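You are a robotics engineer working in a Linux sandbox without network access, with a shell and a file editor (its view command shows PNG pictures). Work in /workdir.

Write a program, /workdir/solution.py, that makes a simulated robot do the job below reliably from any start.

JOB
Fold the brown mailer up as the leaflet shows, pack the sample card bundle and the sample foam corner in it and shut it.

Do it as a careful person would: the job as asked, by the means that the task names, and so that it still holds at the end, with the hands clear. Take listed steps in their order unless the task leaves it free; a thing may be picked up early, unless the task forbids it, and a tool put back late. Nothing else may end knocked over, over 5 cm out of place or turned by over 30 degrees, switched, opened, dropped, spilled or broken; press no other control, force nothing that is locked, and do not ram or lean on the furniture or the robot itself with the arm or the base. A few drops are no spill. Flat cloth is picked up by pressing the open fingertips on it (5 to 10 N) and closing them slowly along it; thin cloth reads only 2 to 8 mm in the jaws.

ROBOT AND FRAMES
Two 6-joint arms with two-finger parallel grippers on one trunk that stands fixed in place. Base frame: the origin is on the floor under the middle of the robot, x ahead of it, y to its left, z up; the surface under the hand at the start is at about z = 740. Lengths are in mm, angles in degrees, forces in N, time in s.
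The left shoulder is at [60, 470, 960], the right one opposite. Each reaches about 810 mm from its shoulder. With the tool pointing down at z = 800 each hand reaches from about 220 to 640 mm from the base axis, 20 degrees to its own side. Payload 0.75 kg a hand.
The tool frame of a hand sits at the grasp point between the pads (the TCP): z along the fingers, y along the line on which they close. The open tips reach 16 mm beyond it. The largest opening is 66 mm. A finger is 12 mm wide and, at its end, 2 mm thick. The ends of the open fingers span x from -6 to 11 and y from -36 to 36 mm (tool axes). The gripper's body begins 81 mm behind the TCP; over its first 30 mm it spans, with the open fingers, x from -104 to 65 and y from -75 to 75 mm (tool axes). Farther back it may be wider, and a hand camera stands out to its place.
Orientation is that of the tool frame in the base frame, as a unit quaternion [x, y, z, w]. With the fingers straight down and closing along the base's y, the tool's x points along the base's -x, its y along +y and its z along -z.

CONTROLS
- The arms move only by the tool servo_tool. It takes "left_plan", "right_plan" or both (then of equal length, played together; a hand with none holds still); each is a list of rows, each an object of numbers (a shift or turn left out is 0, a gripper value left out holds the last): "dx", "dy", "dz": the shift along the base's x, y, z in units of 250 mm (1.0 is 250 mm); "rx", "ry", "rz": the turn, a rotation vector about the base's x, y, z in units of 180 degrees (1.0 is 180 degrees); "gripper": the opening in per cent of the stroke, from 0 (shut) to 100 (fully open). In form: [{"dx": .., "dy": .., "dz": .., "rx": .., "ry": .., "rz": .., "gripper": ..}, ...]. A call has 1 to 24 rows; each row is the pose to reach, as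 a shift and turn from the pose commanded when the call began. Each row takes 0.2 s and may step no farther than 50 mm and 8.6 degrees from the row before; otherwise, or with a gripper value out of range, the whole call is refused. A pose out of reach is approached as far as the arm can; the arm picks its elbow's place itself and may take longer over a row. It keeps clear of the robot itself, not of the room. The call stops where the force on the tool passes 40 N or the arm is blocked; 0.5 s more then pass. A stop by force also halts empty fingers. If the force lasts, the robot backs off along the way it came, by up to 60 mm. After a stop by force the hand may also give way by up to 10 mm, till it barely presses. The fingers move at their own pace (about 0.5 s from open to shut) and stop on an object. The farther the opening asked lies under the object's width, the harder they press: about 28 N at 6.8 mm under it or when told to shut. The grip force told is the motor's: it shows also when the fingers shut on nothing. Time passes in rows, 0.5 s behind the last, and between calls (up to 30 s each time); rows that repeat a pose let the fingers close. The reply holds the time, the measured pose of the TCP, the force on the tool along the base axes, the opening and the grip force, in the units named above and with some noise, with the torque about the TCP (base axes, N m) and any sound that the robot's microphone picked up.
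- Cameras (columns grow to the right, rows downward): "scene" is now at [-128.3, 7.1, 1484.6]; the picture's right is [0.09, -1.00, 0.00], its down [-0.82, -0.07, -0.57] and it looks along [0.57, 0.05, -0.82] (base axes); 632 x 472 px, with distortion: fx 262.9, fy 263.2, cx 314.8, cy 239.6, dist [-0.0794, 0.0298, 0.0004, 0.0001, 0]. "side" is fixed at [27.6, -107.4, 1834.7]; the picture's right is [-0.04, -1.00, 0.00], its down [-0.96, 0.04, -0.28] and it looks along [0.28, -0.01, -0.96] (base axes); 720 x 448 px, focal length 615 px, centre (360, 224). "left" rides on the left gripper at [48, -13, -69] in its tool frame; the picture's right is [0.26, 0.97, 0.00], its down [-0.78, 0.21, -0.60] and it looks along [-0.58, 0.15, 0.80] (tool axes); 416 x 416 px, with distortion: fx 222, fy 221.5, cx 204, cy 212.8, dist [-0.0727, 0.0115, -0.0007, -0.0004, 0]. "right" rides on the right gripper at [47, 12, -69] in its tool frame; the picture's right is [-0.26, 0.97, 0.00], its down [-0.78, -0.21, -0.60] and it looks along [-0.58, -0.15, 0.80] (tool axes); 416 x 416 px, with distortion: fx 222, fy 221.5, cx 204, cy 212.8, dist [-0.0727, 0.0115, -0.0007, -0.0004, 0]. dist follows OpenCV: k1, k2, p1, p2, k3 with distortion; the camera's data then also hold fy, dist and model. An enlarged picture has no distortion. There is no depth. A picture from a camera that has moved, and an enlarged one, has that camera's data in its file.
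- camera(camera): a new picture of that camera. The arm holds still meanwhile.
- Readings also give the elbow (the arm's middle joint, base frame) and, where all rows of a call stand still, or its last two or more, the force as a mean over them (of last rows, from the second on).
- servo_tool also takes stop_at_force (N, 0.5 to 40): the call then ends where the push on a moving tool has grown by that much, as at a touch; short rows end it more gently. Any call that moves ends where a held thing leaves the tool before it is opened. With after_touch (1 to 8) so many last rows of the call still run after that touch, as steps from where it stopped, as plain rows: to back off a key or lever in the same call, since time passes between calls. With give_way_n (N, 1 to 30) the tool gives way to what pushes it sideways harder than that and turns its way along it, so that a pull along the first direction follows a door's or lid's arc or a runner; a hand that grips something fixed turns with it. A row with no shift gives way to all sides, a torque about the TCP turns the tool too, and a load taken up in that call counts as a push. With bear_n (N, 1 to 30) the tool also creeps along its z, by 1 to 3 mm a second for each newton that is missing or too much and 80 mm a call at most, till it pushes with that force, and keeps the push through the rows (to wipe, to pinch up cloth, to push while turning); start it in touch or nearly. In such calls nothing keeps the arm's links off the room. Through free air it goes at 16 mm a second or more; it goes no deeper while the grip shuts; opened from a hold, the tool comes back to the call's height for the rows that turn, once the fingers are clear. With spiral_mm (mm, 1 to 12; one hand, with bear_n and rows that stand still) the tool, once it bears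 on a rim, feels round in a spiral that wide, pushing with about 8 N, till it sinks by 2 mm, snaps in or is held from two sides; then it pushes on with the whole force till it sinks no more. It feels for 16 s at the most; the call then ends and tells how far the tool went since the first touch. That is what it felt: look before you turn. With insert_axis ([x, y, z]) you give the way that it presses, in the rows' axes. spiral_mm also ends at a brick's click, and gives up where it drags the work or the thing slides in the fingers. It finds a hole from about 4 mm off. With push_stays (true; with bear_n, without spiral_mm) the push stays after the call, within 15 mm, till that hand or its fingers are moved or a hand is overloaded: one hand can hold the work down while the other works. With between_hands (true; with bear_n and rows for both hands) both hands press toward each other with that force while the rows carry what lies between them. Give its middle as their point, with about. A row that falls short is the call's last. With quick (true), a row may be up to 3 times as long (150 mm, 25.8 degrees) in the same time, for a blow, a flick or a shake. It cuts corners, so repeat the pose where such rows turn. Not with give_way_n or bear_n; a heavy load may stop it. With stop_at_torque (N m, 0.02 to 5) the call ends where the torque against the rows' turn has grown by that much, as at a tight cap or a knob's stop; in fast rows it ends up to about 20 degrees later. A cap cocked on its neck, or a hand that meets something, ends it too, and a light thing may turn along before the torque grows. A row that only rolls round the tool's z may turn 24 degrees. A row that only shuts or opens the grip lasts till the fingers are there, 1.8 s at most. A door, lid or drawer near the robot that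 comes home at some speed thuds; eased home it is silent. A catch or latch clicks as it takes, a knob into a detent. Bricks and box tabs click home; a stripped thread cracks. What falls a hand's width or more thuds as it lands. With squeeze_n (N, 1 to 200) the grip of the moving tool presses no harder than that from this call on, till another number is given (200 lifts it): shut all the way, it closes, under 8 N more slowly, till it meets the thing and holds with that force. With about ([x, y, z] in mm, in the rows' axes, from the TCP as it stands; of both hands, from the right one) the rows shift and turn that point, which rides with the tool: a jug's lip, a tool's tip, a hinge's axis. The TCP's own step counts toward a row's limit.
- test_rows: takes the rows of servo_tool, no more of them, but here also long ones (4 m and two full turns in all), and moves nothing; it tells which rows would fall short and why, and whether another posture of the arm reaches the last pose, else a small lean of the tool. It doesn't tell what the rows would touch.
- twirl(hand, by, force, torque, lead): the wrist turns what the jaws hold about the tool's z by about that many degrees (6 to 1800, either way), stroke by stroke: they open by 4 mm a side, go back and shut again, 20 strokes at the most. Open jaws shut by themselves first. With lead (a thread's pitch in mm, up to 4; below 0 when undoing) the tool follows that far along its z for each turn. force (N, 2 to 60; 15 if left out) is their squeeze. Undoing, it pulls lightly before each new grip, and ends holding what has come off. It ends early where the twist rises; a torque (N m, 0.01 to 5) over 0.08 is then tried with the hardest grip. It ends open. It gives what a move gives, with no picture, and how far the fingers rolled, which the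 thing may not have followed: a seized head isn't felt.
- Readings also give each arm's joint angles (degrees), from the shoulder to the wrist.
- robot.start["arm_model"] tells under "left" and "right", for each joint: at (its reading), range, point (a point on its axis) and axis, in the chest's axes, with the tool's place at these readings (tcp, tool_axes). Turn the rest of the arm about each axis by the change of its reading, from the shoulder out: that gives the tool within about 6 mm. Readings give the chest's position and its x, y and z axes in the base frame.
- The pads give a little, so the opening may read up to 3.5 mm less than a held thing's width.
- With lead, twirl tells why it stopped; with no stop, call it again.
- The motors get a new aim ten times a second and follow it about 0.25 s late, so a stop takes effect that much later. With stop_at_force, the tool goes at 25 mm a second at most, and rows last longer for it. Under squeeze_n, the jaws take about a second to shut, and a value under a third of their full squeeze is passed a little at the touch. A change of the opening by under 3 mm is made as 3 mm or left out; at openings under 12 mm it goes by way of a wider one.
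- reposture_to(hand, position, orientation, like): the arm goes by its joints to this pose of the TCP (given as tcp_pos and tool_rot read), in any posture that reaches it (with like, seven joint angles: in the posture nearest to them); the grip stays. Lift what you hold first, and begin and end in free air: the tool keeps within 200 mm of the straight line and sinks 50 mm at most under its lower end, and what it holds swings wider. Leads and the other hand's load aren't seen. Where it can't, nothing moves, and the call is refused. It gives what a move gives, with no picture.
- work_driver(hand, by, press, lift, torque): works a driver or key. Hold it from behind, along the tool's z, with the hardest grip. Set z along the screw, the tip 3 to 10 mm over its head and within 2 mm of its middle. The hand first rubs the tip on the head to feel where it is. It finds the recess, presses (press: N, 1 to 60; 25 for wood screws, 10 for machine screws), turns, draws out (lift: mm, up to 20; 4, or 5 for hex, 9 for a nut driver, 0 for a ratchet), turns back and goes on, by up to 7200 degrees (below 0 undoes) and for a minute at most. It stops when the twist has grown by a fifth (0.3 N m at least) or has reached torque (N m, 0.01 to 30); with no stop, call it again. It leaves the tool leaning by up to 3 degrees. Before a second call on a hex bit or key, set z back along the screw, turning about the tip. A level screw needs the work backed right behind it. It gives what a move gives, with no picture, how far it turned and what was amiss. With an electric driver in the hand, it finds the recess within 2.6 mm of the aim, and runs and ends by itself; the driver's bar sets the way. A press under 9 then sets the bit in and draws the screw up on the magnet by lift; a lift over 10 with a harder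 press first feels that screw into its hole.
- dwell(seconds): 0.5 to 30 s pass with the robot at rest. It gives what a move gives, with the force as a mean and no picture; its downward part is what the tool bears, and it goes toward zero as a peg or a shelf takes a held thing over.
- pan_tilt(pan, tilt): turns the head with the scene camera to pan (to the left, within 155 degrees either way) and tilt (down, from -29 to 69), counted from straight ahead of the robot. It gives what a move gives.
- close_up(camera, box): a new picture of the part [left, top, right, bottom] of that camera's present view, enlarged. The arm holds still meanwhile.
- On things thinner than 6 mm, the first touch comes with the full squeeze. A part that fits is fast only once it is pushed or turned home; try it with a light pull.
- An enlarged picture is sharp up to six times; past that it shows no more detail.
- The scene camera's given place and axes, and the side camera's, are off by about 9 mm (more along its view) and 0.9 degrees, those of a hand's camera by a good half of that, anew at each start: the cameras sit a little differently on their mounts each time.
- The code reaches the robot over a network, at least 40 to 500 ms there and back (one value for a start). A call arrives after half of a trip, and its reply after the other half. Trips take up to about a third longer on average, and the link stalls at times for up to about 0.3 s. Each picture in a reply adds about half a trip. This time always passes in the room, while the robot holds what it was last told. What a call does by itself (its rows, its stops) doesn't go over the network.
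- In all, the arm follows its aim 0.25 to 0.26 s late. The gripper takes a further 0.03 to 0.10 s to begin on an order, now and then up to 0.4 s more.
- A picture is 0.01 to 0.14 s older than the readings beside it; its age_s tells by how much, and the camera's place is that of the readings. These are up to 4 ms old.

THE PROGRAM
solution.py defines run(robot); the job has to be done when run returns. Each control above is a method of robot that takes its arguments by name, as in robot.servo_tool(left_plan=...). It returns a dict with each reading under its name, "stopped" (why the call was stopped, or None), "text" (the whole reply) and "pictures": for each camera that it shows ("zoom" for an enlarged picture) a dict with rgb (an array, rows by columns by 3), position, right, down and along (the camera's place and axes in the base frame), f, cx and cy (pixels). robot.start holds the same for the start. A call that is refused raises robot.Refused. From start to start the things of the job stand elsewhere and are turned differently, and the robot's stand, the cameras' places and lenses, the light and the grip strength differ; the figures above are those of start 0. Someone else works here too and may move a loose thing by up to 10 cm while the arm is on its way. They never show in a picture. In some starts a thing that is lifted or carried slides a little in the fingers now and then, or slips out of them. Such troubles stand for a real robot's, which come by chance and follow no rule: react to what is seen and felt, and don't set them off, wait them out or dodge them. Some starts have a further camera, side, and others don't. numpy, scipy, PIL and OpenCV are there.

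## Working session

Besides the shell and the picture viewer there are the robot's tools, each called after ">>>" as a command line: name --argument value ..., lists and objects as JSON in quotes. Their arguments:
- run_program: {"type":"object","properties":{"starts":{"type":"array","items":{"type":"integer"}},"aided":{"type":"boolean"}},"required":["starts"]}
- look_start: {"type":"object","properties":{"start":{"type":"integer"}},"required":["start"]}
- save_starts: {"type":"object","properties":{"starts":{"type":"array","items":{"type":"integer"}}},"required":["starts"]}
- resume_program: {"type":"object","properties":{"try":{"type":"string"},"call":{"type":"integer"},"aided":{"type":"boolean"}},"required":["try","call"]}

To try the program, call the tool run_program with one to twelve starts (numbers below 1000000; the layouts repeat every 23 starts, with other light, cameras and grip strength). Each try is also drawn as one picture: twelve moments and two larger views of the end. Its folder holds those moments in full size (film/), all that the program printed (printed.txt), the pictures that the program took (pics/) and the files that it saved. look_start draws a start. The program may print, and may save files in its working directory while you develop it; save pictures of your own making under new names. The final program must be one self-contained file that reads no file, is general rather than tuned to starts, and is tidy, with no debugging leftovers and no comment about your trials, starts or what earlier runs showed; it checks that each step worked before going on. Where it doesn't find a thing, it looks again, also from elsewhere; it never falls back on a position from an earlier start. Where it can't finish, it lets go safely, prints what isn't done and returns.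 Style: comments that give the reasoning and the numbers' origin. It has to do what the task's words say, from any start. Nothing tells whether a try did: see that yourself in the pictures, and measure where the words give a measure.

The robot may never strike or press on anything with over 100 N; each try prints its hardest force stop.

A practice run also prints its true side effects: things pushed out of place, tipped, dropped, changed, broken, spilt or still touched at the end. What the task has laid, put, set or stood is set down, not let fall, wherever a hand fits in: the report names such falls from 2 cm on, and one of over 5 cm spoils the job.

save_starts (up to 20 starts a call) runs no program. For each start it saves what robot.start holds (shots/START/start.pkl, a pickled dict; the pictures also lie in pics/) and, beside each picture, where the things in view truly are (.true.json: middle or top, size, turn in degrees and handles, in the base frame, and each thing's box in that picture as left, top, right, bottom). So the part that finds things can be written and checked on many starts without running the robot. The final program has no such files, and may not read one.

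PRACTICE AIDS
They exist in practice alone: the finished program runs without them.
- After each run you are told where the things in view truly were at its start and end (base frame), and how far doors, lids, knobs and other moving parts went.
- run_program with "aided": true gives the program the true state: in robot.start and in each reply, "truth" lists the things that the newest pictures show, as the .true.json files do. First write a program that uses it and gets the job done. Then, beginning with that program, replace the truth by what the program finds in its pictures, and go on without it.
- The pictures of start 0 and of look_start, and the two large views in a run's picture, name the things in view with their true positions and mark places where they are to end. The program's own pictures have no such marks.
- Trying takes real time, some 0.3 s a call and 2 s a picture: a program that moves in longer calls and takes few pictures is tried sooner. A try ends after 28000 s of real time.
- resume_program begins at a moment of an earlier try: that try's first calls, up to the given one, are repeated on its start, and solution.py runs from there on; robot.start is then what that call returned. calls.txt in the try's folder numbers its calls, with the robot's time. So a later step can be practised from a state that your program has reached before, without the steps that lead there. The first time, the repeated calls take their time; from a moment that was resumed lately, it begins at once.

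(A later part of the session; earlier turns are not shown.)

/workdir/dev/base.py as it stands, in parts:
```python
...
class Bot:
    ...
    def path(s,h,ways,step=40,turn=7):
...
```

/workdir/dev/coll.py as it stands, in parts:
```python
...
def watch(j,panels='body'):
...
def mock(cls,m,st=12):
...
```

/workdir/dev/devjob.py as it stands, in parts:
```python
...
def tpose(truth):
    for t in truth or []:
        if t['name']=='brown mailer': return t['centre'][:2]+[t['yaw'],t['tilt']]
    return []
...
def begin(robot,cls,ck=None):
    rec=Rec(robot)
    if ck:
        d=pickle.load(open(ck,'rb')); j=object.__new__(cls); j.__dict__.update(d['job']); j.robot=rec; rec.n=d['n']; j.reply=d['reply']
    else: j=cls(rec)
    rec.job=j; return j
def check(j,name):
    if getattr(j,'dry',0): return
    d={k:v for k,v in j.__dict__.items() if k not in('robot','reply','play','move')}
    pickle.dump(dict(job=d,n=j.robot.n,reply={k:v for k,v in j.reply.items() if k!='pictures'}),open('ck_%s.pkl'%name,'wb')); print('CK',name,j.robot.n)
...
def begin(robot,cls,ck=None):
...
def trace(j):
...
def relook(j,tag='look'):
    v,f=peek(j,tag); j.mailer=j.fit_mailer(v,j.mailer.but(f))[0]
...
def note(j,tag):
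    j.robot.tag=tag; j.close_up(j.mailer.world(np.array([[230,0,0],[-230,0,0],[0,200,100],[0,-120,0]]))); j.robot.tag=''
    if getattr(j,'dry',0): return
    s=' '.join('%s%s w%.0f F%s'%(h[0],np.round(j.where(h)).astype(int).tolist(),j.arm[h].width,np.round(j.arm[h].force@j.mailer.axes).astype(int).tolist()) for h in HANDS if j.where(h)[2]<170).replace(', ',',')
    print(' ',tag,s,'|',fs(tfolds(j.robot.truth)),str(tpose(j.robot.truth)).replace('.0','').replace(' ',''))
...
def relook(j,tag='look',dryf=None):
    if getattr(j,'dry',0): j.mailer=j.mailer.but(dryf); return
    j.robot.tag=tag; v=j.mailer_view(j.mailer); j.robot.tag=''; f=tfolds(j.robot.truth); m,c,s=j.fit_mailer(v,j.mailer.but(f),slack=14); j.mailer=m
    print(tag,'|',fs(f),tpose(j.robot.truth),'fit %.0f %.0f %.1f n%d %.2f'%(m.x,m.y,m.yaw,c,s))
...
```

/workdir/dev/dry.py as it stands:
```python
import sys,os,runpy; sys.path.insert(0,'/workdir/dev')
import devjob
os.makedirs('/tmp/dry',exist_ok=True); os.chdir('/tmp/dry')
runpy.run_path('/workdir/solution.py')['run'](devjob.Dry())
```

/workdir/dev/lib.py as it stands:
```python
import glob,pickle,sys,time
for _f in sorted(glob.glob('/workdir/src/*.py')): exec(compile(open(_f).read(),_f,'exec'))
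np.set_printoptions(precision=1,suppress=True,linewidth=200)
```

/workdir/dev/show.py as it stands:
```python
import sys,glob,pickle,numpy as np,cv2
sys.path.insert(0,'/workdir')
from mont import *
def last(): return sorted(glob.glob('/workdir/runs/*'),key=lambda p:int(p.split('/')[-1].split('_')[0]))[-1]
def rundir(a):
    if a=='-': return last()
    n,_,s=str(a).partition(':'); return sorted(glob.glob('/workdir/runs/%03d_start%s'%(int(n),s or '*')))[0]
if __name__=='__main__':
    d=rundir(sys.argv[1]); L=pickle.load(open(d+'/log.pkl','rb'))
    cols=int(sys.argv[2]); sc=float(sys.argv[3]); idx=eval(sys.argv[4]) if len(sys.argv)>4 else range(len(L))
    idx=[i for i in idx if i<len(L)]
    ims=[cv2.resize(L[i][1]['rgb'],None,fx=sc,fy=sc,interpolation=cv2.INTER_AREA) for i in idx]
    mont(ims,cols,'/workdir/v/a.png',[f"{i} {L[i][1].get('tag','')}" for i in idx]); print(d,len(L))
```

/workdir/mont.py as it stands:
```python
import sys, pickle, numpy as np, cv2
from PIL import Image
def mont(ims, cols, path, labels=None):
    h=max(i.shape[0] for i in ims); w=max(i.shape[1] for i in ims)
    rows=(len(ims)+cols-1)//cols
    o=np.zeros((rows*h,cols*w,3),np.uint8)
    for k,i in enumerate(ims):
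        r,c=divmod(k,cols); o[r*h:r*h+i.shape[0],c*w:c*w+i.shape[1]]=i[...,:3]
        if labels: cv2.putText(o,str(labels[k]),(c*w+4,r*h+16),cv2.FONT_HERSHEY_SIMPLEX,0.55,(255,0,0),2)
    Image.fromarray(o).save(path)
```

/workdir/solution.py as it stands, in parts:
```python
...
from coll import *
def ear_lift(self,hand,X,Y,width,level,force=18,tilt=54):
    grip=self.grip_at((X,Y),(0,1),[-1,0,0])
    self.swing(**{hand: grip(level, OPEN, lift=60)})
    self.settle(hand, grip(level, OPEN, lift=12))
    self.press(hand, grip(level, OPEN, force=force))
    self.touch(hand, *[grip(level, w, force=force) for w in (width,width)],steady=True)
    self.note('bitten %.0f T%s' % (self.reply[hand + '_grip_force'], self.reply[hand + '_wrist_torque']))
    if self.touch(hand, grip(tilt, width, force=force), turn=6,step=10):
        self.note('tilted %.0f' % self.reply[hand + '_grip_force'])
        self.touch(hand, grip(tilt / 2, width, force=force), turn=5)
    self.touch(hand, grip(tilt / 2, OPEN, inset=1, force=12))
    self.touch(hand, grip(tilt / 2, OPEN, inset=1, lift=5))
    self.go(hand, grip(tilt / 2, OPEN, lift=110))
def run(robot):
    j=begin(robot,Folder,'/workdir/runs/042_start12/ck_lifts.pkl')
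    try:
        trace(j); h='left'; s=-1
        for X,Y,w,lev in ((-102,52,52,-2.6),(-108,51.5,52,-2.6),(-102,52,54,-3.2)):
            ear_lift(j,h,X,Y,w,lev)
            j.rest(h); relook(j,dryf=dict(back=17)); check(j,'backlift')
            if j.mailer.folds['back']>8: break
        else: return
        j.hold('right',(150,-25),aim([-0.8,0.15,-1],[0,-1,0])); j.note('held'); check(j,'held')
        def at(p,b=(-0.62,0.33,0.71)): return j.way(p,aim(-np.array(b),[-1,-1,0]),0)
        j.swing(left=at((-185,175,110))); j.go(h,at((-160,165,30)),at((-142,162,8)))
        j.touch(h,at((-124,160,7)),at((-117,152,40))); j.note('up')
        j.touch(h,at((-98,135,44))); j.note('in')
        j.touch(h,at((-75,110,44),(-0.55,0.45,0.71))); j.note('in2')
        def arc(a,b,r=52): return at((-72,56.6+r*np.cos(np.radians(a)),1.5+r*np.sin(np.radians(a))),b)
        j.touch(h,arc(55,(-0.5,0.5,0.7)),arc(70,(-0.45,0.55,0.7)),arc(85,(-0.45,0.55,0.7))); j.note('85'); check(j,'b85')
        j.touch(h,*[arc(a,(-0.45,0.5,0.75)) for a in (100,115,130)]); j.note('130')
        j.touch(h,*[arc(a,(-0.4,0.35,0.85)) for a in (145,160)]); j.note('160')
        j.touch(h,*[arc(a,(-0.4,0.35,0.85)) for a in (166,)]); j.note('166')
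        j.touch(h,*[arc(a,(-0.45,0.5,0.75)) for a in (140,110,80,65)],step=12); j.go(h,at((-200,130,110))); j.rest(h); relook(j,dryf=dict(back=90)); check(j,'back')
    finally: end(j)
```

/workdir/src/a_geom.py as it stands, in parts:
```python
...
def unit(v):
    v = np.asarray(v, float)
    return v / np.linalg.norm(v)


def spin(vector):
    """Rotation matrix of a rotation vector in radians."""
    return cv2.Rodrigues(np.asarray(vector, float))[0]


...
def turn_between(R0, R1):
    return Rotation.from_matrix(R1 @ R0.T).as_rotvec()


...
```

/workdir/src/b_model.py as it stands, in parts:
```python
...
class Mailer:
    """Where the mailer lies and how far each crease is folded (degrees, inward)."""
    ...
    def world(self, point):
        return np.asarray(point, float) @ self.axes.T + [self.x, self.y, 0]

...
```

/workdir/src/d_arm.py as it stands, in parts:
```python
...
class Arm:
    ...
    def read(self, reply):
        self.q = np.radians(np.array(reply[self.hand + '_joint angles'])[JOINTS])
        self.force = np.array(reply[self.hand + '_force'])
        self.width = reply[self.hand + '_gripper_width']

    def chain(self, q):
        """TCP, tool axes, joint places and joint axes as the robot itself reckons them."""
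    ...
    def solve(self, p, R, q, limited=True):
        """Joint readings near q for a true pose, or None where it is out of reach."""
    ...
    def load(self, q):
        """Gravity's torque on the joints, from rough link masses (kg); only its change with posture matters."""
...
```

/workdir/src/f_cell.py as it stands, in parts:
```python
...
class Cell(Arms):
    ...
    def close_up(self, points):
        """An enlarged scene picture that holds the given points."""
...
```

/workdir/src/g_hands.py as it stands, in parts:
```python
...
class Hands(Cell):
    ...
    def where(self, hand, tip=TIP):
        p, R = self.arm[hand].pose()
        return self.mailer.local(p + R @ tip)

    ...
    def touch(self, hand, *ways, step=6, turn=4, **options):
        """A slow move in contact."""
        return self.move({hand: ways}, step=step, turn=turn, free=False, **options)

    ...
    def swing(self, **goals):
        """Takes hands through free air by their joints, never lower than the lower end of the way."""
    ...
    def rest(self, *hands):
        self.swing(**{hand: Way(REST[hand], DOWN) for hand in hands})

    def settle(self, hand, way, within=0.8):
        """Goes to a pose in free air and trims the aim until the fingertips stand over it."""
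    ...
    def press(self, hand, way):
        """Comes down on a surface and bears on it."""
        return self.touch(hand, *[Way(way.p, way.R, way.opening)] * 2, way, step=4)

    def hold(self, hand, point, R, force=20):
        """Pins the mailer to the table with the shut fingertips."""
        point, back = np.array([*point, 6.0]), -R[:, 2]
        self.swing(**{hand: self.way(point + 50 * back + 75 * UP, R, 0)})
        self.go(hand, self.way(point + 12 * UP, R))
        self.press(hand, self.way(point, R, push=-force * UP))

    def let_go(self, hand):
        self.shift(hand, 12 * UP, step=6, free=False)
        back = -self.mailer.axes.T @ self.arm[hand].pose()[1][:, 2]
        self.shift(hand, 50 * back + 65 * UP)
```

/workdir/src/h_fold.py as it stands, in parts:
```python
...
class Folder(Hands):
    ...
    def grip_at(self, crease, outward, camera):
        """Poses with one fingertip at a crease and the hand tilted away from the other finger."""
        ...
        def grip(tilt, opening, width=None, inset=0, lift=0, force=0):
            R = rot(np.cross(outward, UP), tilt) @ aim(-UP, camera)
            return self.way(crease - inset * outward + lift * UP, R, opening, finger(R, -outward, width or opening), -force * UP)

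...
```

>>> resume_program --try "042_start12" --call 76 --aided true

```text
start 12: the program ran to its end; ended at 193 s after 40 calls; force stops 0; side effects: sample box left back ear is still touched; sample box left side is still touched; picture: runs/046_start12/film.png
truly, at the start (base frame, mm): brown mailer middle [387.0, 130.0, 741.0], turned -88.0 degrees; sample card bundle middle [391.0, 453.0, 748.0], turned 55.0 degrees; brown mailer inside top [391.0, 130.0, 743.0], turned -88.0 degrees; sample foam corner middle [531.0, -172.0, 748.0], turned 33.0 degrees; brown mailer right wall top middle [391.0, -30.0, 741.0], turned to 0.0 degrees (shut 90.0, open 0.0); brown mailer right inner wall middle [392.0, -64.0, 741.0], turned to 0.0 degrees (shut 90.0, open 0.0); brown mailer right outer wall middle [391.0, 5.0, 741.0], turned to -0.0 degrees (shut 90.0, open 0.0); brown mailer right front ear middle [304.0, 13.0, 741.0], turned to -0.0 degrees (shut 90.0, open 0.0); brown mailer right back ear middle [477.0, 18.0, 741.0], turned to 0.0 degrees (shut 90.0, open 0.0); brown mailer front wall middle [300.0, 128.0, 741.0], turned to 0.0 degrees (shut 90.0, open 0.0); brown mailer back wall middle [475.0, 132.0, 741.0], turned to -0.0 degrees (shut 90.0, open 0.0); brown mailer left wall top middle [383.0, 290.0, 741.0], turned to 0.0 degrees (shut 90.0, open 0.0); brown mailer left outer wall middle [384.0, 255.0, 741.0], turned to -0.0 degrees (shut 90.0, open 0.0); brown mailer left inner wall middle [382.0, 324.0, 741.0], turned to 0.0 degrees (shut 90.0, open 0.0); brown mailer left front ear middle [298.0, 243.0, 741.0], turned to -0.0 degrees (shut 90.0, open 0.0); brown mailer right lid wing middle [565.0, 30.0, 741.0], turned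 to 0.0 degrees (shut 90.0, open 0.0)
truly, at the end (base frame, mm): brown mailer middle [394.0, 318.0, 953.0], turned -1.0 degrees; sample card bundle middle [391.0, 453.0, 748.0], turned 55.0 degrees; brown mailer inside top [394.0, 322.0, 953.0], turned -1.0 degrees; sample foam corner middle [531.0, -172.0, 748.0], turned 33.0 degrees; brown mailer left back ear middle [279.0, 401.0, 939.0], turned to -4.0 degrees (shut 90.0, open 0.0); brown mailer left lid wing middle [291.0, 486.0, 958.0], turned to 1.3 degrees (shut 90.0, open 0.0); brown mailer left outer wall middle [270.0, 318.0, 960.0], turned to -4.5 degrees (shut 90.0, open 0.0); brown mailer back wall middle [394.0, 402.0, 932.0], turned to 22.4 degrees (shut 90.0, open 0.0); brown mailer left wall top middle [235.0, 317.0, 960.0], turned to 0.5 degrees (shut 90.0, open 0.0); brown mailer left inner wall middle [203.0, 322.0, 973.0], turned to 25.2 degrees (shut 90.0, open 0.0); brown mailer lid middle [396.0, 485.0, 949.0], turned to 18.2 degrees (shut 90.0, open 0.0); brown mailer left front ear middle [282.0, 246.0, 1004.0], turned to 0.0 degrees (shut 90.0, open 0.0); brown mailer tuck flap middle [399.0, 563.0, 976.0], turned to 1.4 degrees (shut 90.0, open 0.0); brown mailer front wall middle [397.0, 244.0, 996.0], turned to 23.9 degrees (shut 90.0, open 0.0); brown mailer right back ear middle [508.0, 399.0, 923.0], turned to 0.0 degrees (shut 90.0, open 0.0); brown mailer right lid wing middle [501.0, 484.0, 941.0], turned to 0.0 degrees (shut 90.0, open 0.0)
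truly, parts that move: brown mailer right wall top turns from 90 (shut) to 0 (open) degrees: 0 at the start, 0 to 1.3 on the way, 1.3 at the end; brown mailer right inner wall turns from 90 (shut) to 0 (open) degrees: 0 at the start, 0 to 0 on the way, 0 at the end; brown mailer right outer wall turns from 90 (shut) to 0 (open) degrees: -0 at the start, -0 to 0.9 on the way, 0.8 at the end; brown mailer right front ear turns from 90 (shut) to 0 (open) degrees: -0 at the start, -0 to -0 on the way, 0 at the end; brown mailer right back ear turns from 90 (shut) to 0 (open) degrees: 0 at the start, 0 to 0 on the way, 0 at the end; brown mailer front wall turns from 90 (shut) to 0 (open) degrees: 0 at the start, 0 to 23.9 on the way, 23.9 at the end; brown mailer back wall turns from 90 (shut) to 0 (open) degrees: -0 at the start, -0.1 to 53.2 on the way, 22.4 at the end; brown mailer left wall top turns from 90 (shut) to 0 (open) degrees: 0 at the start, -0.3 to 0.6 on the way, 0.5 at the end
  bitten 20 T[0.13, -0.43, -0.1] l[-100,86,2] w56 F[2,7,20] | front=24 li=25 [383,134,-90,0]
  tilted 20 l[-105,67,26] w56 F[-2,-2,26] | back=53 front=24 lbe=-5 li=25 [380,135,-87,0]
look | back=22 front=24 lbe=-6 li=25 lo=-10 [394.0, 314.0, 0.0, 23] fit 392 130 -88.7 n0 0.00
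CK backlift 92
  held r[152,-25,2] w0 F[-4,2,22] | back=22 front=24 lbe=-6 li=25 lo=-10 [393,314,0,23]
CK held 96
  up l[-118,152,39] w56 F[1,5,0] r[152,-25,2] w0 F[1,1,25] | back=22 flap=2 front=24 lbe=-4 li=25 lo=-5 lid=35 [578,162,-39,65]
  in l[-100,135,43] w56 F[0,4,-1] r[152,-25,2] w0 F[-1,3,23] | back=22 flap=2 front=24 lbe=-4 li=25 lo=-5 lid=34 [561,142,-39,65]
  in2 l[-78,111,40] w56 F[-2,-3,1] r[152,-25,2] w0 F[-2,2,23] | back=22 flap=2 front=24 lbe=4 li=25 lo=-2 lid=37 [540,121,-39,67]
  85 l[-74,62,52] w56 F[0,3,-1] r[152,-25,2] w0 F[-1,2,22] | back=22 flap=2 front=24 lbe=8 li=25 lo=-2 lid=34 [490,112,-41,68]
CK b85 106
  130 l[-73,24,42] w56 F[1,3,-1] r[152,-25,2] w0 F[-2,2,22] | back=22 flap=2 front=24 lbe=2 li=25 lo=-2 lid=33 [446,101,-45,64]
  160 l[-73,9,19] w56 F[0,1,1] r[152,-25,2] w0 F[-2,3,22] | back=22 front=24 lbe=-2 li=25 lo=-3 lid=30 [423,93,-45,54]
  166 l[-72,8,17] w56 F[-2,1,7] r[152,-25,2] w0 F[-2,3,22] | back=22 front=24 lbe=-2 li=25 lo=-3 lid=32 [424,93,-44,54]
look | back=22 front=24 lbe=-4 li=25 lo=-4 lid=18 [394.0, 318.0, -1.0, 23] fit 392 130 -88.7 n0 0.00
CK back 116
```

```bash
cd /workdir && python3 - <<'E'
t=open('solution.py').read()
t=t.replace("((-102,52,52,-2.6),(-108,51.5,52,-2.6),(-102,52,54,-3.2))","((-111,53,51,-2.6),(-108,52,51,-2.6),(-104,52,52,-2.6))")
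t=t.replace("grip(tilt / 2, OPEN, inset=1, force=12)","grip(tilt / 2, 62, inset=-3, force=12)").replace("grip(tilt / 2, OPEN, inset=1, lift=5)","grip(tilt / 2, 62, inset=-3, lift=8)").replace("grip(tilt / 2, OPEN, lift=110)","grip(tilt / 2, 62, inset=20, lift=110)")
t=t.replace("            if j.mailer.folds['back']>8: break","            if tpose(j.robot.truth)[3:]>[5]: return\n            if j.mailer.folds['back']>8: break")
open('solution.py','w').write(t)
E
python3 dev/dry.py
```

```text
(no output)
```

>>> resume_program --try "042_start12" --call 76 --aided true

```text
start 12: the program ran to its end; ended at 218 s after 53 calls; force stops 0; side effects: none; picture: runs/047_start12/film.png
truly, at the start (base frame, mm): brown mailer middle [387.0, 130.0, 741.0], turned -88.0 degrees; sample card bundle middle [391.0, 453.0, 748.0], turned 55.0 degrees; brown mailer inside top [391.0, 130.0, 743.0], turned -88.0 degrees; sample foam corner middle [531.0, -172.0, 748.0], turned 33.0 degrees; brown mailer right wall top middle [391.0, -30.0, 741.0], turned to 0.0 degrees (shut 90.0, open 0.0); brown mailer right inner wall middle [392.0, -64.0, 741.0], turned to 0.0 degrees (shut 90.0, open 0.0); brown mailer right outer wall middle [391.0, 5.0, 741.0], turned to -0.0 degrees (shut 90.0, open 0.0); brown mailer right front ear middle [304.0, 13.0, 741.0], turned to -0.0 degrees (shut 90.0, open 0.0); brown mailer right back ear middle [477.0, 18.0, 741.0], turned to 0.0 degrees (shut 90.0, open 0.0); brown mailer front wall middle [300.0, 128.0, 741.0], turned to 0.0 degrees (shut 90.0, open 0.0); brown mailer back wall middle [475.0, 132.0, 741.0], turned to -0.0 degrees (shut 90.0, open 0.0); brown mailer left wall top middle [383.0, 290.0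, 741.0], turned to 0.0 degrees (shut 90.0, open 0.0); brown mailer left outer wall middle [384.0, 255.0, 741.0], turned to -0.0 degrees (shut 90.0, open 0.0); brown mailer left inner wall middle [382.0, 324.0, 741.0], turned to 0.0 degrees (shut 90.0, open 0.0); brown mailer left front ear middle [298.0, 243.0, 741.0], turned to -0.0 degrees (shut 90.0, open 0.0); brown mailer right lid wing middle [565.0, 30.0, 741.0], turned to 0.0 degrees (shut 90.0, open 0.0)
truly, at the end (base frame, mm): brown mailer middle [383.0, 242.0, 745.0], turned -32.0 degrees; sample card bundle middle [391.0, 453.0, 748.0], turned 55.0 degrees; brown mailer inside top [385.0, 246.0, 746.0], turned -32.0 degrees; sample foam corner middle [531.0, -172.0, 748.0], turned 33.0 degrees; brown mailer right front ear middle [437.0, 111.0, 761.0], turned to -0.2 degrees (shut 90.0, open 0.0); brown mailer left back ear middle [331.0, 376.0, 748.0], turned to 0.7 degrees (shut 90.0, open 0.0); brown mailer left lid wing middle [385.0, 444.0, 764.0], turned to -0.0 degrees (shut 90.0, open 0.0); brown mailer front wall middle [339.0, 171.0, 762.0], turned to 23.3 degrees (shut 90.0, open 0.0); brown mailer left inner wall middle [220.0, 344.0, 754.0], turned to 19.8 degrees (shut 90.0, open 0.0); brown mailer left wall top middle [248.0, 327.0, 745.0], turned to -1.6 degrees (shut 90.0, open 0.0); brown mailer left outer wall middle [277.0, 308.0, 745.0], turned to -0.0 degrees (shut 90.0, open 0.0); brown mailer right outer wall middle [489.0, 176.0, 745.0], turned to 0.8 degrees (shut 90.0, open 0.0); brown mailer right wall top middle [519.0, 158.0, 746.0], turned to 0.5 degrees (shut 90.0, open 0.0); brown mailer back wall middle [429.0, 317.0, 748.0], turned to 14.7 degrees (shut 90.0, open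 0.0); brown mailer right inner wall middle [548.0, 140.0, 747.0], turned to 0.7 degrees (shut 90.0, open 0.0); brown mailer lid middle [474.0, 388.0, 764.0], turned to -0.6 degrees (shut 90.0, open 0.0)
truly, parts that move: brown mailer right wall top turns from 90 (shut) to 0 (open) degrees: 0 at the start, 0 to 0.5 on the way, 0.5 at the end; brown mailer right inner wall turns from 90 (shut) to 0 (open) degrees: 0 at the start, 0 to 0.7 on the way, 0.7 at the end; brown mailer right outer wall turns from 90 (shut) to 0 (open) degrees: -0 at the start, -0 to 2 on the way, 0.8 at the end; brown mailer right front ear turns from 90 (shut) to 0 (open) degrees: -0 at the start, -0.2 to -0 on the way, -0.2 at the end; brown mailer right back ear turns from 90 (shut) to 0 (open) degrees: 0 at the start, -0.1 to 1.2 on the way, 1 at the end; brown mailer front wall turns from 90 (shut) to 0 (open) degrees: 0 at the start, 0 to 23.9 on the way, 23.3 at the end; brown mailer back wall turns from 90 (shut) to 0 (open) degrees: -0 at the start, -0.1 to 53.7 on the way, 14.7 at the end; brown mailer left wall top turns from 90 (shut) to 0 (open) degrees: 0 at the start, -1.6 to 1.1 on the way, -1.6 at the end
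  bitten 8 T[0.04, 0.68, 0.01] l[-110,85,3] w54 F[3,8,22] | front=24 li=25 [385,130,-88,0]
  tilted 0 l[-112,67,24] w48 F[-1,-4,25] | front=24 li=25 [382,131,-87,0]
look | front=24 li=25 [382.0, 131.0, -87.0, 0] fit 386 131 -87.6 n285 0.83
CK backlift 91
  bitten 27 T[0.08, -0.29, -0.14] l[-108,87,2] w55 F[4,8,18] | front=24 li=25 [378,135,-89,0]
  tilted 20 l[-113,68,25] w55 F[-4,-5,29] | back=54 front=24 lbe=-4 li=25 [376,136,-87,0]
look | back=19 front=23 li=24 [388.0, 248.0, -30.0, 0] fit 387 114 -87.3 n5 0.01
CK backlift 105
  held r[152,-25,2] w0 F[-8,6,20] | back=19 front=23 li=24 [388,248,-30,0]
CK held 109
  up l[-118,153,38] w0 F[0,4,-2] r[152,-25,1] w0 F[-5,5,19] | back=15 front=23 [383,242,-32,3]
  in l[-99,135,44] w0 F[0,5,-1] r[152,-25,1] w0 F[-5,4,19] | back=15 front=23 [383,242,-32,3]
  in2 l[-75,109,41] w0 F[0,-3,1] r[152,-24,2] w0 F[-5,5,18] | back=15 front=23 [383,242,-32,3]
  85 l[-73,61,53] w0 F[1,4,-2] r[152,-24,2] w0 F[-6,6,18] | back=15 front=23 [383,242,-32,3]
CK b85 119
  130 l[-72,24,41] w0 F[1,3,-1] r[152,-24,2] w0 F[-6,5,18] | back=15 front=23 [383,242,-32,3]
  160 l[-72,7,18] w0 F[0,-1,1] r[152,-24,2] w0 F[-5,5,18] | back=15 front=23 lt=-2 [383,242,-32,3]
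  166 l[-73,5,13] w0 F[0,0,2] r[152,-24,2] w0 F[-7,5,19] | back=15 front=23 lt=-2 [383,242,-32,3]
look | back=15 front=23 li=20 lt=-2 [383.0, 242.0, -32.0, 3] fit 387 112 -87.5 n3 0.01
CK back 129
```

```bash
cd /workdir && python3 - <<'E'
t=open('solution.py').read()
a=t.index("def ear_lift"); b=t.index("        def at(p,b=")
t=t[:a]+'''def snap(j,h,tag):
    if getattr(j,'dry',0): return
    j.robot.tag=tag; j.robot.close_up(camera=h,box=[90,170,330,410]); j.robot.tag=''
def ear_lift(self,hand,X,Y,width,level,force=18,tilt=54):
    grip=self.grip_at((X,Y),(0,1),[-1,0,0])
    self.swing(**{hand: grip(level, OPEN, lift=60)})
    self.settle(hand, grip(level, OPEN, lift=12)); 
    self.press(hand, grip(level, OPEN, force=force)); snap(self,hand,'down'); print('T',self.reply[hand + '_wrist_torque'])
    self.touch(hand, *[grip(level, w, force=force) for w in (width,width)],steady=True); snap(self,hand,'bite')
    self.note('bitten %.0f T%s' % (self.reply[hand + '_grip_force'], self.reply[hand + '_wrist_torque']))
    ok=self.touch(hand, grip(tilt, width, force=force), turn=6,step=10); snap(self,hand,'tilt')
    self.note('tilted %.0f' % self.reply[hand + '_grip_force'])
    self.touch(hand, grip(tilt / 2, width, force=force), turn=5)
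    self.touch(hand, grip(tilt / 2, 62, inset=-3, force=12))
    self.touch(hand, grip(tilt / 2, 62, inset=-3, lift=8)); snap(self,hand,'up')
    self.go(hand, grip(tilt / 2, 62, inset=20, lift=110))
def run(robot):
    j=begin(robot,Folder,'/workdir/runs/042_start12/ck_lifts.pkl')
    try:
        trace(j); h='left'; s=-1
        j.hold('right',(150,-25),aim([-0.8,0.15,-1],[0,-1,0]))
        for X,Y,w,lev in ((-108,53,51,-2.8),(-108,52,51,-3.2),(-104,52,52,-2.6),(-108,54,51,-2.4)):
            ear_lift(j,h,X,Y,w,lev)
            j.rest(h); relook(j,dryf=dict(back=17)); check(j,'backlift')
            if tpose(j.robot.truth)[3:]>[5]: return
            if j.mailer.folds['back']>8: break
        else: return
'''+t[b:]
open('solution.py','w').write(t)
E
python3 dev/dry.py
```

```text
T [-0.04, 0.05, 0.0]
```

>>> resume_program --try "042_start12" --call 76 --aided true

```text
start 12: the program ran to its end; ended at 193 s after 42 calls; force stops 0; side effects: sample box right side is still touched; picture: runs/048_start12/film.png
truly, at the start (base frame, mm): brown mailer middle [387.0, 130.0, 741.0], turned -88.0 degrees; sample card bundle middle [391.0, 453.0, 748.0], turned 55.0 degrees; brown mailer inside top [391.0, 130.0, 743.0], turned -88.0 degrees; sample foam corner middle [531.0, -172.0, 748.0], turned 33.0 degrees; brown mailer right wall top middle [391.0, -30.0, 741.0], turned to 0.0 degrees (shut 90.0, open 0.0); brown mailer right inner wall middle [392.0, -64.0, 741.0], turned to 0.0 degrees (shut 90.0, open 0.0); brown mailer right outer wall middle [391.0, 5.0, 741.0], turned to -0.0 degrees (shut 90.0, open 0.0); brown mailer right front ear middle [304.0, 13.0, 741.0], turned to -0.0 degrees (shut 90.0, open 0.0); brown mailer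 right back ear middle [477.0, 18.0, 741.0], turned to 0.0 degrees (shut 90.0, open 0.0); brown mailer front wall middle [300.0, 128.0, 741.0], turned to 0.0 degrees (shut 90.0, open 0.0); brown mailer back wall middle [475.0, 132.0, 741.0], turned to -0.0 degrees (shut 90.0, open 0.0); brown mailer left wall top middle [383.0, 290.0, 741.0], turned to 0.0 degrees (shut 90.0, open 0.0); brown mailer left outer wall middle [384.0, 255.0, 741.0], turned to -0.0 degrees (shut 90.0, open 0.0); brown mailer left inner wall middle [382.0, 324.0, 741.0], turned to 0.0 degrees (shut 90.0, open 0.0); brown mailer left front ear middle [298.0, 243.0, 741.0], turned to -0.0 degrees (shut 90.0, open 0.0); brown mailer right lid wing middle [565.0, 30.0, 741.0], turned to 0.0 degrees (shut 90.0, open 0.0)
truly, at the end (base frame, mm): brown mailer middle [383.0, 132.0, 742.0], turned -87.0 degrees; sample card bundle middle [391.0, 453.0, 748.0], turned 55.0 degrees; brown mailer inside top [387.0, 132.0, 743.0], turned -87.0 degrees; sample foam corner middle [531.0, -172.0, 748.0], turned 33.0 degrees; brown mailer right wall top middle [392.0, -28.0, 742.0], turned to 1.1 degrees (shut 90.0, open 0.0); brown mailer right inner wall middle [394.0, -62.0, 742.0], turned to 0.0 degrees (shut 90.0, open 0.0); brown mailer right outer wall middle [390.0, 7.0, 741.0], turned to -0.1 degrees (shut 90.0, open 0.0); brown mailer right front ear middle [305.0, 12.0, 754.0], turned to 1.3 degrees (shut 90.0, open 0.0); brown mailer right back ear middle [474.0, 22.0, 752.0], turned to 1.3 degrees (shut 90.0, open 0.0); brown mailer front wall middle [297.0, 127.0, 753.0], turned to 22.5 degrees (shut 90.0, open 0.0); brown mailer back wall middle [469.0, 137.0, 752.0], turned to 18.3 degrees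 (shut 90.0, open 0.0); brown mailer right lid wing middle [557.0, 36.0, 779.0], turned to 0.0 degrees (shut 90.0, open 0.0); brown mailer left inner wall middle [372.0, 323.0, 754.0], turned to 24.4 degrees (shut 90.0, open 0.0); brown mailer lid middle [551.0, 141.0, 779.0], turned to 0.1 degrees (shut 90.0, open 0.0); brown mailer left wall top middle [374.0, 291.0, 742.0], turned to -0.2 degrees (shut 90.0, open 0.0); brown mailer left front ear middle [292.0, 242.0, 753.0], turned to -0.2 degrees (shut 90.0, open 0.0)
truly, parts that move: brown mailer right wall top turns from 90 (shut) to 0 (open) degrees: 0 at the start, 0 to 1.1 on the way, 1.1 at the end; brown mailer right inner wall turns from 90 (shut) to 0 (open) degrees: 0 at the start, 0 to 0 on the way, 0 at the end; brown mailer right outer wall turns from 90 (shut) to 0 (open) degrees: -0 at the start, -0.1 to 5.3 on the way, -0.1 at the end; brown mailer right front ear turns from 90 (shut) to 0 (open) degrees: -0 at the start, -0 to 3.5 on the way, 1.3 at the end; brown mailer right back ear turns from 90 (shut) to 0 (open) degrees: 0 at the start, 0 to 3.4 on the way, 1.3 at the end; brown mailer front wall turns from 90 (shut) to 0 (open) degrees: 0 at the start, 0 to 23.9 on the way, 22.5 at the end; brown mailer back wall turns from 90 (shut) to 0 (open) degrees: -0 at the start, -0.1 to 53.4 on the way, 18.3 at the end; brown mailer left wall top turns from 90 (shut) to 0 (open) degrees: 0 at the start, -0.3 to 0.5 on the way, -0.2 at the end
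T [0.13, -0.72, 0.17]
  bitten 20 T[0.02, 0.64, -0.07] l[-107,87,2] w57 F[2,9,24] r[151,-24,4] w0 F[-3,2,25] | li=25 [388,131,-89,0]
  tilted 20 l[-109,72,26] w55 F[0,-1,25] r[151,-24,4] w0 F[-5,5,22] | back=53 lbe=-4 li=25 [385,131,-88,0]
look | back=19 front=22 li=24 [382.0, 132.0, -86.0, 0] fit 386 131 -86.5 n216 0.82
CK backlift 98
  up l[-125,155,38] w0 F[-2,4,-1] r[152,-24,4] w0 F[-1,1,26] | back=24 lw=3 rbe=3 rfe=4 ro=5 [382,132,-86,5]
  in l[-123,151,45] w0 F[-6,6,0] r[152,-24,4] w0 F[-1,1,26] | back=25 li=24 lw=8 rbe=3 rfe=4 ro=5 [382,132,-86,5]
  in2 l[-84,115,41] w0 F[-3,-2,1] r[152,-24,4] w0 F[0,0,27] | back=19 lw=84 [383,132,-87,1]
  85 l[-72,61,52] w0 F[1,4,-1] r[152,-24,4] w0 F[-1,2,25] | back=18 li=24 lw=44 [383,132,-87,0]
CK b85 108
  130 l[-72,24,42] w0 F[1,3,-1] r[152,-24,4] w0 F[-1,2,25] | back=18 li=24 lw=44 [383,132,-87,0]
  160 l[-73,8,19] w0 F[0,0,0] r[152,-24,4] w0 F[-1,2,24] | back=18 front=22 li=24 [383,132,-87,0]
  166 l[-73,6,14] w0 F[1,0,1] r[152,-24,4] w0 F[-2,1,24] | back=18 front=22 li=24 [383,132,-87,0]
look | back=18 front=22 li=24 [383.0, 132.0, -87.0, 0] fit 386 131 -86.9 n212 0.75
CK back 118
```

```bash
cd /workdir && python3 - <<'E'
import sys; sys.path.insert(0,'dev')
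from show import *
L=pickle.load(open(rundir(48)+'/log.pkl','rb'))
ims=[cv2.resize(p['rgb'],(400,int(400*p['rgb'].shape[0]/p['rgb'].shape[1]))) for n,p in L]
idx=[0,1,3,5,7,8,9,10]
ims=[cv2.copyMakeBorder(ims[i],0,400-ims[i].shape[0],0,0,cv2.BORDER_CONSTANT) for i in idx]
mont(ims,4,'v/a.png',[L[i][1]['tag'] for i in idx])
E
```

```text
(no output)
```

View /workdir/v/a.png

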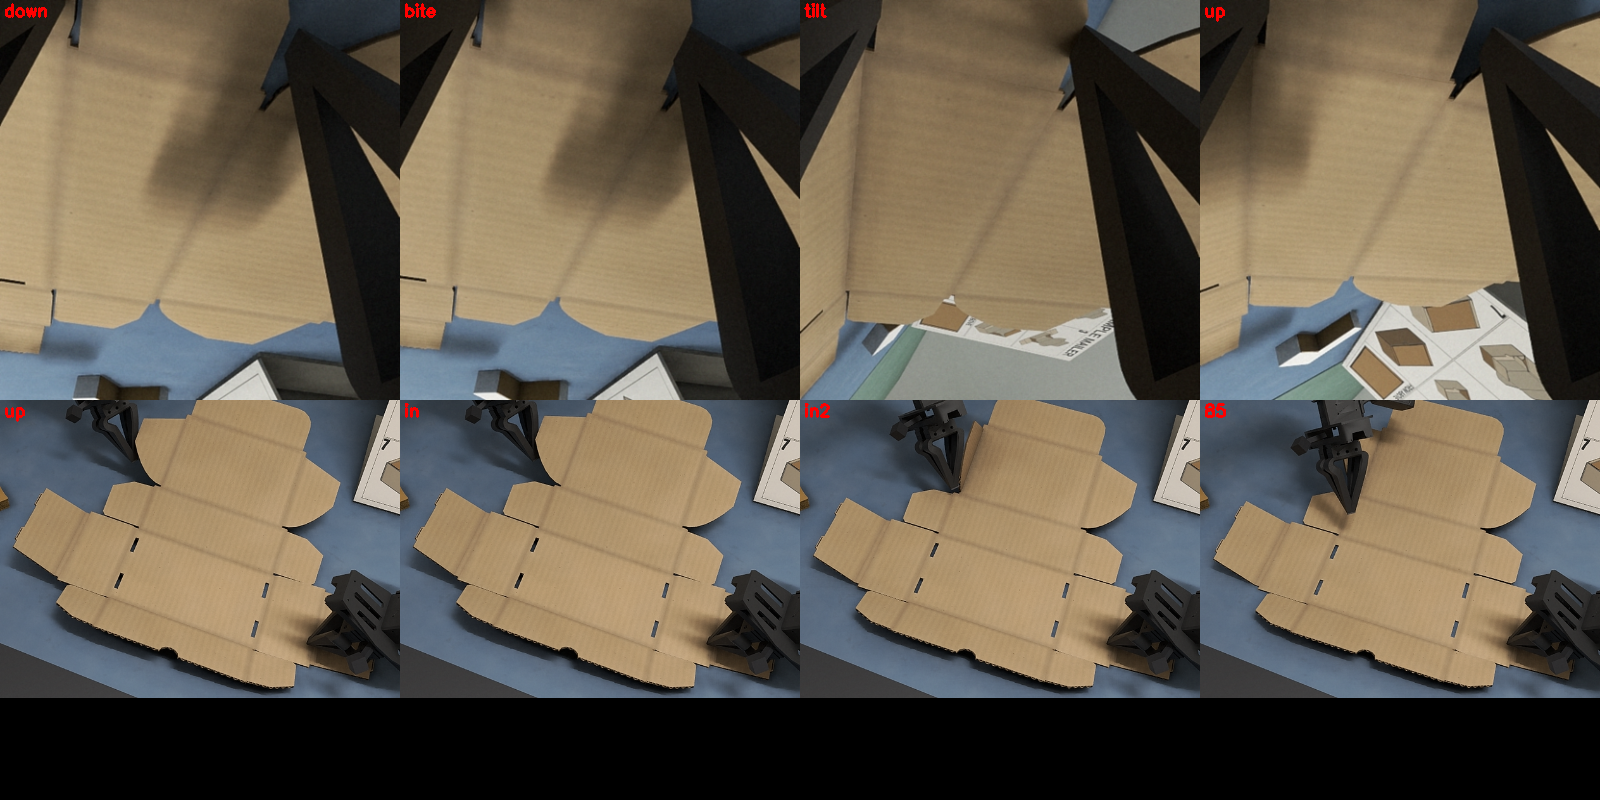

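```bash
cd /workdir && cat > dev/sim.py <<'E'
from lib import *
import mujoco
NAMES=[n for n in PANELS if n!='base']
def kof(n):
    L={'front':180,'back':180,'lid':164,'flap':156}.get(n) or {'outer':116,'top':108,'inner':45,'ear':58,'wing':70}[n.split()[-1]]
    return 2.6e-5*L*57.3
def f(v): return ' '.join('%.5f'%x for x in np.ravel(v))
def build(mu=0.9,mut=0.5):
    meshes=[]
    def panel(n):
        P=PANELS[n]; o=P['outline'].copy()
        if n=='front': o=np.array([(-90,-56.6),(-90,-119),(90,-119),(90,-56.6)])
        if n=='base': o=o*[91.7/93.2,1]
        V=np.array([[x,y,z] for x,y in o for z in (0.2,2.8)])/1000; meshes.append('<mesh name="%s" vertex="%s"/>'%(n,f(V)))
        A=abs(cv2.contourArea(o.astype(np.float32)))*1e-6
        s='<body name="%s">'%n+('<freejoint name="base"/>' if n=='base' else '<joint name="%s" pos="%s" axis="%s" stiffness="%f" frictionloss="%f" damping="0.003" armature="4e-5" solreffriction="0.004 1" solimpfriction="0.99 0.999 0.001"/>'%(n,f(P['crease']/1000),f(P['axis']),kof(n),kof(n)*0.14))
        if len(o)==4 and n!='x': lo,hi=o.min(0),o.max(0); s+='<geom name="%s" type="box" pos="%s" size="%s" mass="%f"/>'%(n,f(np.r_[(lo+hi)/2,1.5]/1000),f(np.r_[(hi-lo)/2,1.3]/1000),A*0.5)
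        else: s+='<geom name="%s" type="mesh" mesh="%s" mass="%f"/>'%(n,n,A*0.5)
        return s+''.join(panel(c) for c in NAMES if PANELS[c]['parent']==n)+'</body>'
    def box(n,x,y,z): b=np.array([x,y,z])/1000; return '<geom class="h" name="%s" type="box" pos="%s" size="%s"/>'%(n,f(b.mean(1)),f((b[:,1]-b[:,0])/2))
    body=panel('base'); act=''
    for s in(-1,1):
        V=[[2.5+x*(5.5+0.32*min(d,73)),s*y,16-d] for d in(0,58,73,97) for x in(-1,1) for y in(0.087*min(d,73),min(1.8+0.43*d,27))]
        meshes.append('<mesh name="f%d" vertex="%s"/>'%(s,f(np.array(V)/1000)))
    for h in HANDS:
        cy=13*SIDE[h]; H=h[0].upper()
        body+='<body name="%s" gravcomp="1"><joint name="%s" type="free" damping="0"/><inertial pos="0 0 0" mass="1.5" diaginertia=".02 .02 .02"/>'%(h,h)+box(H+'rail',(-25,25),(-77,77),(-110,-81))+box(H+'cam',(30,68),(cy-18,cy+18),(-105,-62))+box(H+'d405',(-104,-25),(-23,23),(-150,-95))+box(H+'wrist',(-30,30),(-30,30),(-220,-110))
        for s in(-1,1):
            body+='<body gravcomp="1"><joint name="%s%d" type="slide" axis="0 %d 0" damping="250" armature=".3"/><inertial pos="0 0 0" mass=".05" diaginertia="1e-4 1e-4 1e-4"/><geom class="h" name="%sf%s" type="mesh" mesh="f%d"/></body>'%(h,s,s,H,'+' if s>0 else '-',s)
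            act+='<position name="%s%d" joint="%s%d" kp="8000" forcerange="-28 28"/>'%(h,s,h,s)
        body+='</body>'
    ex=''.join('<exclude body1="%s inner" body2="%s outer"/>'%(h,h) for h in HANDS)
    eq=''.join('<joint joint1="%s1" joint2="%s-1" solref=".004 1"/>'%(h,h) for h in HANDS)
    return mujoco.MjModel.from_xml_string(f'''<mujoco><compiler angle="radian"/><option timestep="0.001" integrator="implicitfast" cone="elliptic" impratio="5"><flag multiccd="enable"/></option>
<default><geom friction="{mut}" solref="0.003 1" solimp=".97 .995 .001" contype="1" conaffinity="3"/><default class="h"><geom friction="{mu}" contype="2" conaffinity="1" mass="0"/></default></default>
<asset>{''.join(meshes)}</asset><worldbody><geom name="table" type="plane" size="2 2 1" pos="0 0 .0002"/>{body}</worldbody><contact>{ex}</contact><equality>{eq}</equality><actuator>{act}</actuator></mujoco>''')
def quat(R): return np.roll(Rotation.from_matrix(R).as_quat(),1)
class Sim:
    def __init__(s,j,mu=0.9,mut=0.5,off=(0,0,0)):
        s.j=j; s.m=m=build(mu,mut); s.d=d=mujoco.MjData(m); M=j.mailer; s.off=np.array(off,float); s.shots=[]; s.touch={}; s.latched=set()
        d.joint('base').qpos=np.r_[M.x/1000,M.y/1000,0,quat(M.axes)]; s.adr=np.array([m.joint(n).qposadr[0] for n in NAMES])
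        a=np.radians([M.folds[n] for n in NAMES]); d.qpos[s.adr]=a; m.qpos_spring[s.adr]=np.where(a>0.1,a-0.139,0); s.peak=a.copy()
        s.goal={}
        for h in HANDS:
            A=j.arm[h]; p,R=A.pose(); d.joint(h).qpos=np.r_[(p+s.off)/1000,quat(R)]; A.command=A.q; s.goal[h]=(A.q,A.opening)
            A.lag_terms=A.lag_terms*0; A.learn=lambda k:0; A.__dict__.pop('lead',None)
            for k in(-1,1): d.joint(h+str(k)).qpos=A.opening/2000
        j.play=s.play; j.sim=s; mujoco.mj_forward(m,d)
    def pose(s,h): b=s.d.body(h); return b.xpos*1000-s.off,b.xmat.reshape(3,3).copy()
    def state(s):
        b=s.d.body('base'); R=b.xmat.reshape(3,3); return Mailer(b.xpos[0]*1000,b.xpos[1]*1000,np.degrees(np.arctan2(R[1,0],R[0,0])),dict(zip(NAMES,np.degrees(s.d.qpos[s.adr])))),np.degrees(np.arccos(min(1,R[2,2])))
    def row(s,new,n=40):
        m,d=s.m,s.d; C={}
        for h in HANDS:
            A=s.j.arm[h]; q0,g0=s.goal[h]; q1,g1=new.get(h,(q0,g0)); g1=g0 if g1 is None else g1; s.goal[h]=(q1,g1)
            (p0,R0),(p1,R1)=A.pose(q0),A.pose(q1); t,_,pts,ax=A.chain(q1); J=np.r_[np.cross(ax,t-pts).T/1000,ax.T]
            K=np.linalg.inv(J@np.diag(GIVE)@J.T+np.diag([1.5e-4]*3+[3e-3]*3)); C[h]=(p0,R0,p1,turn_between(R0,R1),K,g0,g1)
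        for i in range(n):
            u=(i+1)/n
            for h,(p0,R0,p1,v,K,g0,g1) in C.items():
                p,R=s.pose(h); e=np.r_[(p0+u*(p1-p0)-p)/1000,cv2.Rodrigues(spin(v*u)@R0@R.T)[0].ravel()]; vel=d.joint(h).qvel
                W=K@e; s.j.arm[h].force=-W[:3]; d.body(h).xfrc_applied=W-np.r_[120*(vel[:3]-(p1-p0)/(5*n)),2*(R@vel[3:]-v/(0.005*n))]
                for k in(-1,1): d.actuator(h+str(k)).ctrl=(g0+u*(g1-g0))/2000-(0.004 if g1==0 else 0)*0
            mujoco.mj_step(m,d,5); a=d.qpos[s.adr]; r=m.qpos_spring[s.adr]; s.peak=np.maximum(s.peak,a)
            m.qpos_spring[s.adr]=np.minimum(np.maximum(r,np.minimum(0.62*a-0.28,0.5*a)),a+0.44)
            if i%10==9:
                F=np.zeros(6)
                for c in range(d.ncon):
                    g=sorted(m.geom(k).name for k in d.contact[c].geom); mujoco.mj_contactForce(m,d,c,F)
                    if F[0]>0.3 and ('table' not in g or g[0][0] in 'LR'): k=':'.join(''.join(w[0] for w in x.split()) if ' ' in x else x for x in g); s.touch[k]=max(s.touch.get(k,0),F[0])
    def play(s,commands,**o):
        for i in range(max(map(len,commands.values()))): s.row({h:p[min(i,len(p)-1)] for h,p in commands.items()})
        s.row({})
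        for h in HANDS:
            A=s.j.arm[h]; A.command,A.opening=s.goal[h]; q=A.solve(*s.pose(h),A.command,limited=False); A.q=A.command if q is None else q; A.width=s.d.joint(h+'1').qpos[0]*2000
        return True
    def latch(s,names):
        for n in names: k=s.m.joint(n); k.stiffness=30; k.damping=0.3; k.armature=2e-3; s.m.qpos_spring[k.qposadr]=np.pi/2
    def draw(s,tag,eye=(-330,-420,420),at=(-20,20,50),fo=520,size=(400,300)):
        M=s.j.mailer; e=M.world(eye); z=unit(M.world(at)-e); x=unit(np.cross(z,UP)); B=np.c_[x,np.cross(z,x),z]; m,d=s.m,s.d
        w,hh=size[0]//2,size[1]//2; im=np.zeros((hh,w,3),np.uint8); u,v=np.meshgrid(np.arange(w)-w/2,np.arange(hh)-hh/2)
        rays=np.stack([u,v,np.full(u.shape,fo/2)],-1).reshape(-1,3)@B.T; rays/=np.linalg.norm(rays,axis=1,keepdims=True)
        gid=np.zeros(len(rays),np.int32); dist=np.zeros(len(rays))
        try: mujoco.mj_multiRay(m,d,e/1000,rays.ravel(),None,1,-1,gid,dist,len(rays),5)
        except TypeError: mujoco.mj_multiRay(m,d,e/1000,rays.ravel(),None,1,-1,gid,dist,None,len(rays),5)
        P=(rays*dist[:,None]).reshape(hh,w,3); N=np.cross(np.gradient(P,axis=0),np.gradient(P,axis=1)); N/=np.linalg.norm(N,axis=2,keepdims=True)+1e-12
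        rs=np.random.RandomState(1); col=np.array([(90,110,150) if m.geom(g).name=='table' else (110,110,110) if m.geom(g).name[0] in 'LR' else np.array([225,180,120])+rs.randint(-45,30,3) for g in range(m.ngeom)])
        im=(col[gid].reshape(hh,w,3)*(0.55+0.45*np.abs(N@unit([0.3,0.5,0.8])))[...,None]).clip(0,255).astype(np.uint8)
        s.shots.append((tag,cv2.resize(im,size)))
    def save(s,cols=4):
        sys.path.insert(0,'/workdir'); from mont import mont
        if s.shots: mont([i for _,i in s.shots],cols,'/workdir/v/a.png',[t for t,_ in s.shots])
def simjob(cls,mailer,quiet=False,pics=None,look=True,**kw):
    import devjob,coll
    j=coll.mock(cls,mailer); s=Sim(j,**kw); j.dry=True; j.reply=dict(j.reply); j.wait=lambda t:[s.row({}) for _ in range(2)]
    if look and not quiet: coll.watch(j,False)
    def note(tag):
        M,t=s.state()
        if not quiet: print('%-8s'%tag,devjob.fs(M.folds,2.5),'[%.0f %.0f %.0f t%.0f]'%(M.x,M.y,M.yaw,t),'|',' '.join('%s=%.0f'%kv for kv in s.touch.items()))
        s.touch={}
        if pics is not None: s.draw(tag,**pics)
    def look(*a,**k): j.mailer=s.state()[0]
    j.note=note; j.look=look; return j
E
cat > dev/s1.py <<'E'
from sim import *
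t0=time.time()
j=simjob(Folder,Mailer(350,90,-75,{'back':19,'front':22,'left inner':24,'right inner':24}),pics=dict(eye=(-420,330,380),at=(-30,60,60)))
h='left'
j.hold('right',(50,-35),aim([-0.6,0.3,-1],[0,1,0])); j.note('held')
def at(p,b,cam=(0,0,-1)): return j.way(p,aim(-np.array(b),cam),0)
def arc(a,r,b,X=-72): return at((X,56.6+r*np.cos(np.radians(a)),1.5+r*np.sin(np.radians(a))),b)
b=(-0.82,0.15,0.55)
j.swing(left=at((-185,170,110),b)); j.go(h,at((-150,168,26),b))
j.touch(h,at((-124,168,26),b),at((-116,165,42),b)); j.note('up')
j.touch(h,at((-85,165,27),b),at((-70,165,27),b)); j.note('in')
j.touch(h,arc(25,105,(-0.88,0.2,0.42)),arc(40,82,(-0.9,0.3,0.3))); j.note('40')
b=(-0.89,0.36,0.27)
j.touch(h,arc(55,68,b),arc(70,60,b)); j.note('70')
j.touch(h,arc(85,55,b),arc(100,52,(-0.8,0.42,0.42))); j.note('100')
j.touch(h,arc(110,48,(-0.65,0.5,0.57),-60),arc(120,46,(-0.55,0.5,0.67),-50)); j.note('120')
j.let_go('right'); j.rest('right'); j.note('free')
j.touch(h,*[arc(a,45,(-0.45,0.4,0.8),-50) for a in (135,150,163)]); j.note('163')
j.touch(h,*[arc(a,48,(-0.6,0.5,0.6),-60) for a in (140,110,80,65)],step=12); j.note('back'); j.go(h,at((-200,130,110),(-0.6,0.5,0.6))); j.note('end')
j.sim.save(); print(time.time()-t0)
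E
python3 dev/s1.py
```

```text
   ! hold:75 go:22 r lim=5(j5);
   ! press:69 touch:26 r lim=2(j5);
held     back=7 front=16 li=21 ri=21 [350 90 -75 t0] | Rf+:base=23 Rf-:base=1
up       back=6 front=14 li=19 ri=19 [350 90 -75 t0] | Rf+:base=20
in       back=6 front=14 li=19 lid=-3 ri=19 [350 90 -75 t0] | Rf+:base=20
40       back=6 front=14 li=19 lid=-3 ri=19 [350 90 -75 t0] | Rf+:base=20
70       back=6 front=14 li=19 lid=-3 ri=19 [350 90 -75 t0] | Rf+:base=20
100      back=6 front=14 li=18 lid=-3 ri=18 [350 90 -75 t0] | Rf+:base=20
120      back=6 front=14 li=18 lid=-3 ri=18 [350 90 -75 t0] | Rf+:base=20
   ! shift:51 go:22 r lim=3(j5);
free     back=6 front=14 li=17 lid=-3 ri=17 [350 90 -75 t3] | Rf+:base=12
163      back=6 front=14 li=17 lid=-3 ri=17 [350 90 -75 t3] | 
back     back=6 front=14 li=17 lid=-3 ri=17 [350 90 -75 t3] | 
end      back=6 front=14 li=17 lid=-3 ri=17 [350 90 -75 t3] | 
4.692962646484375
```

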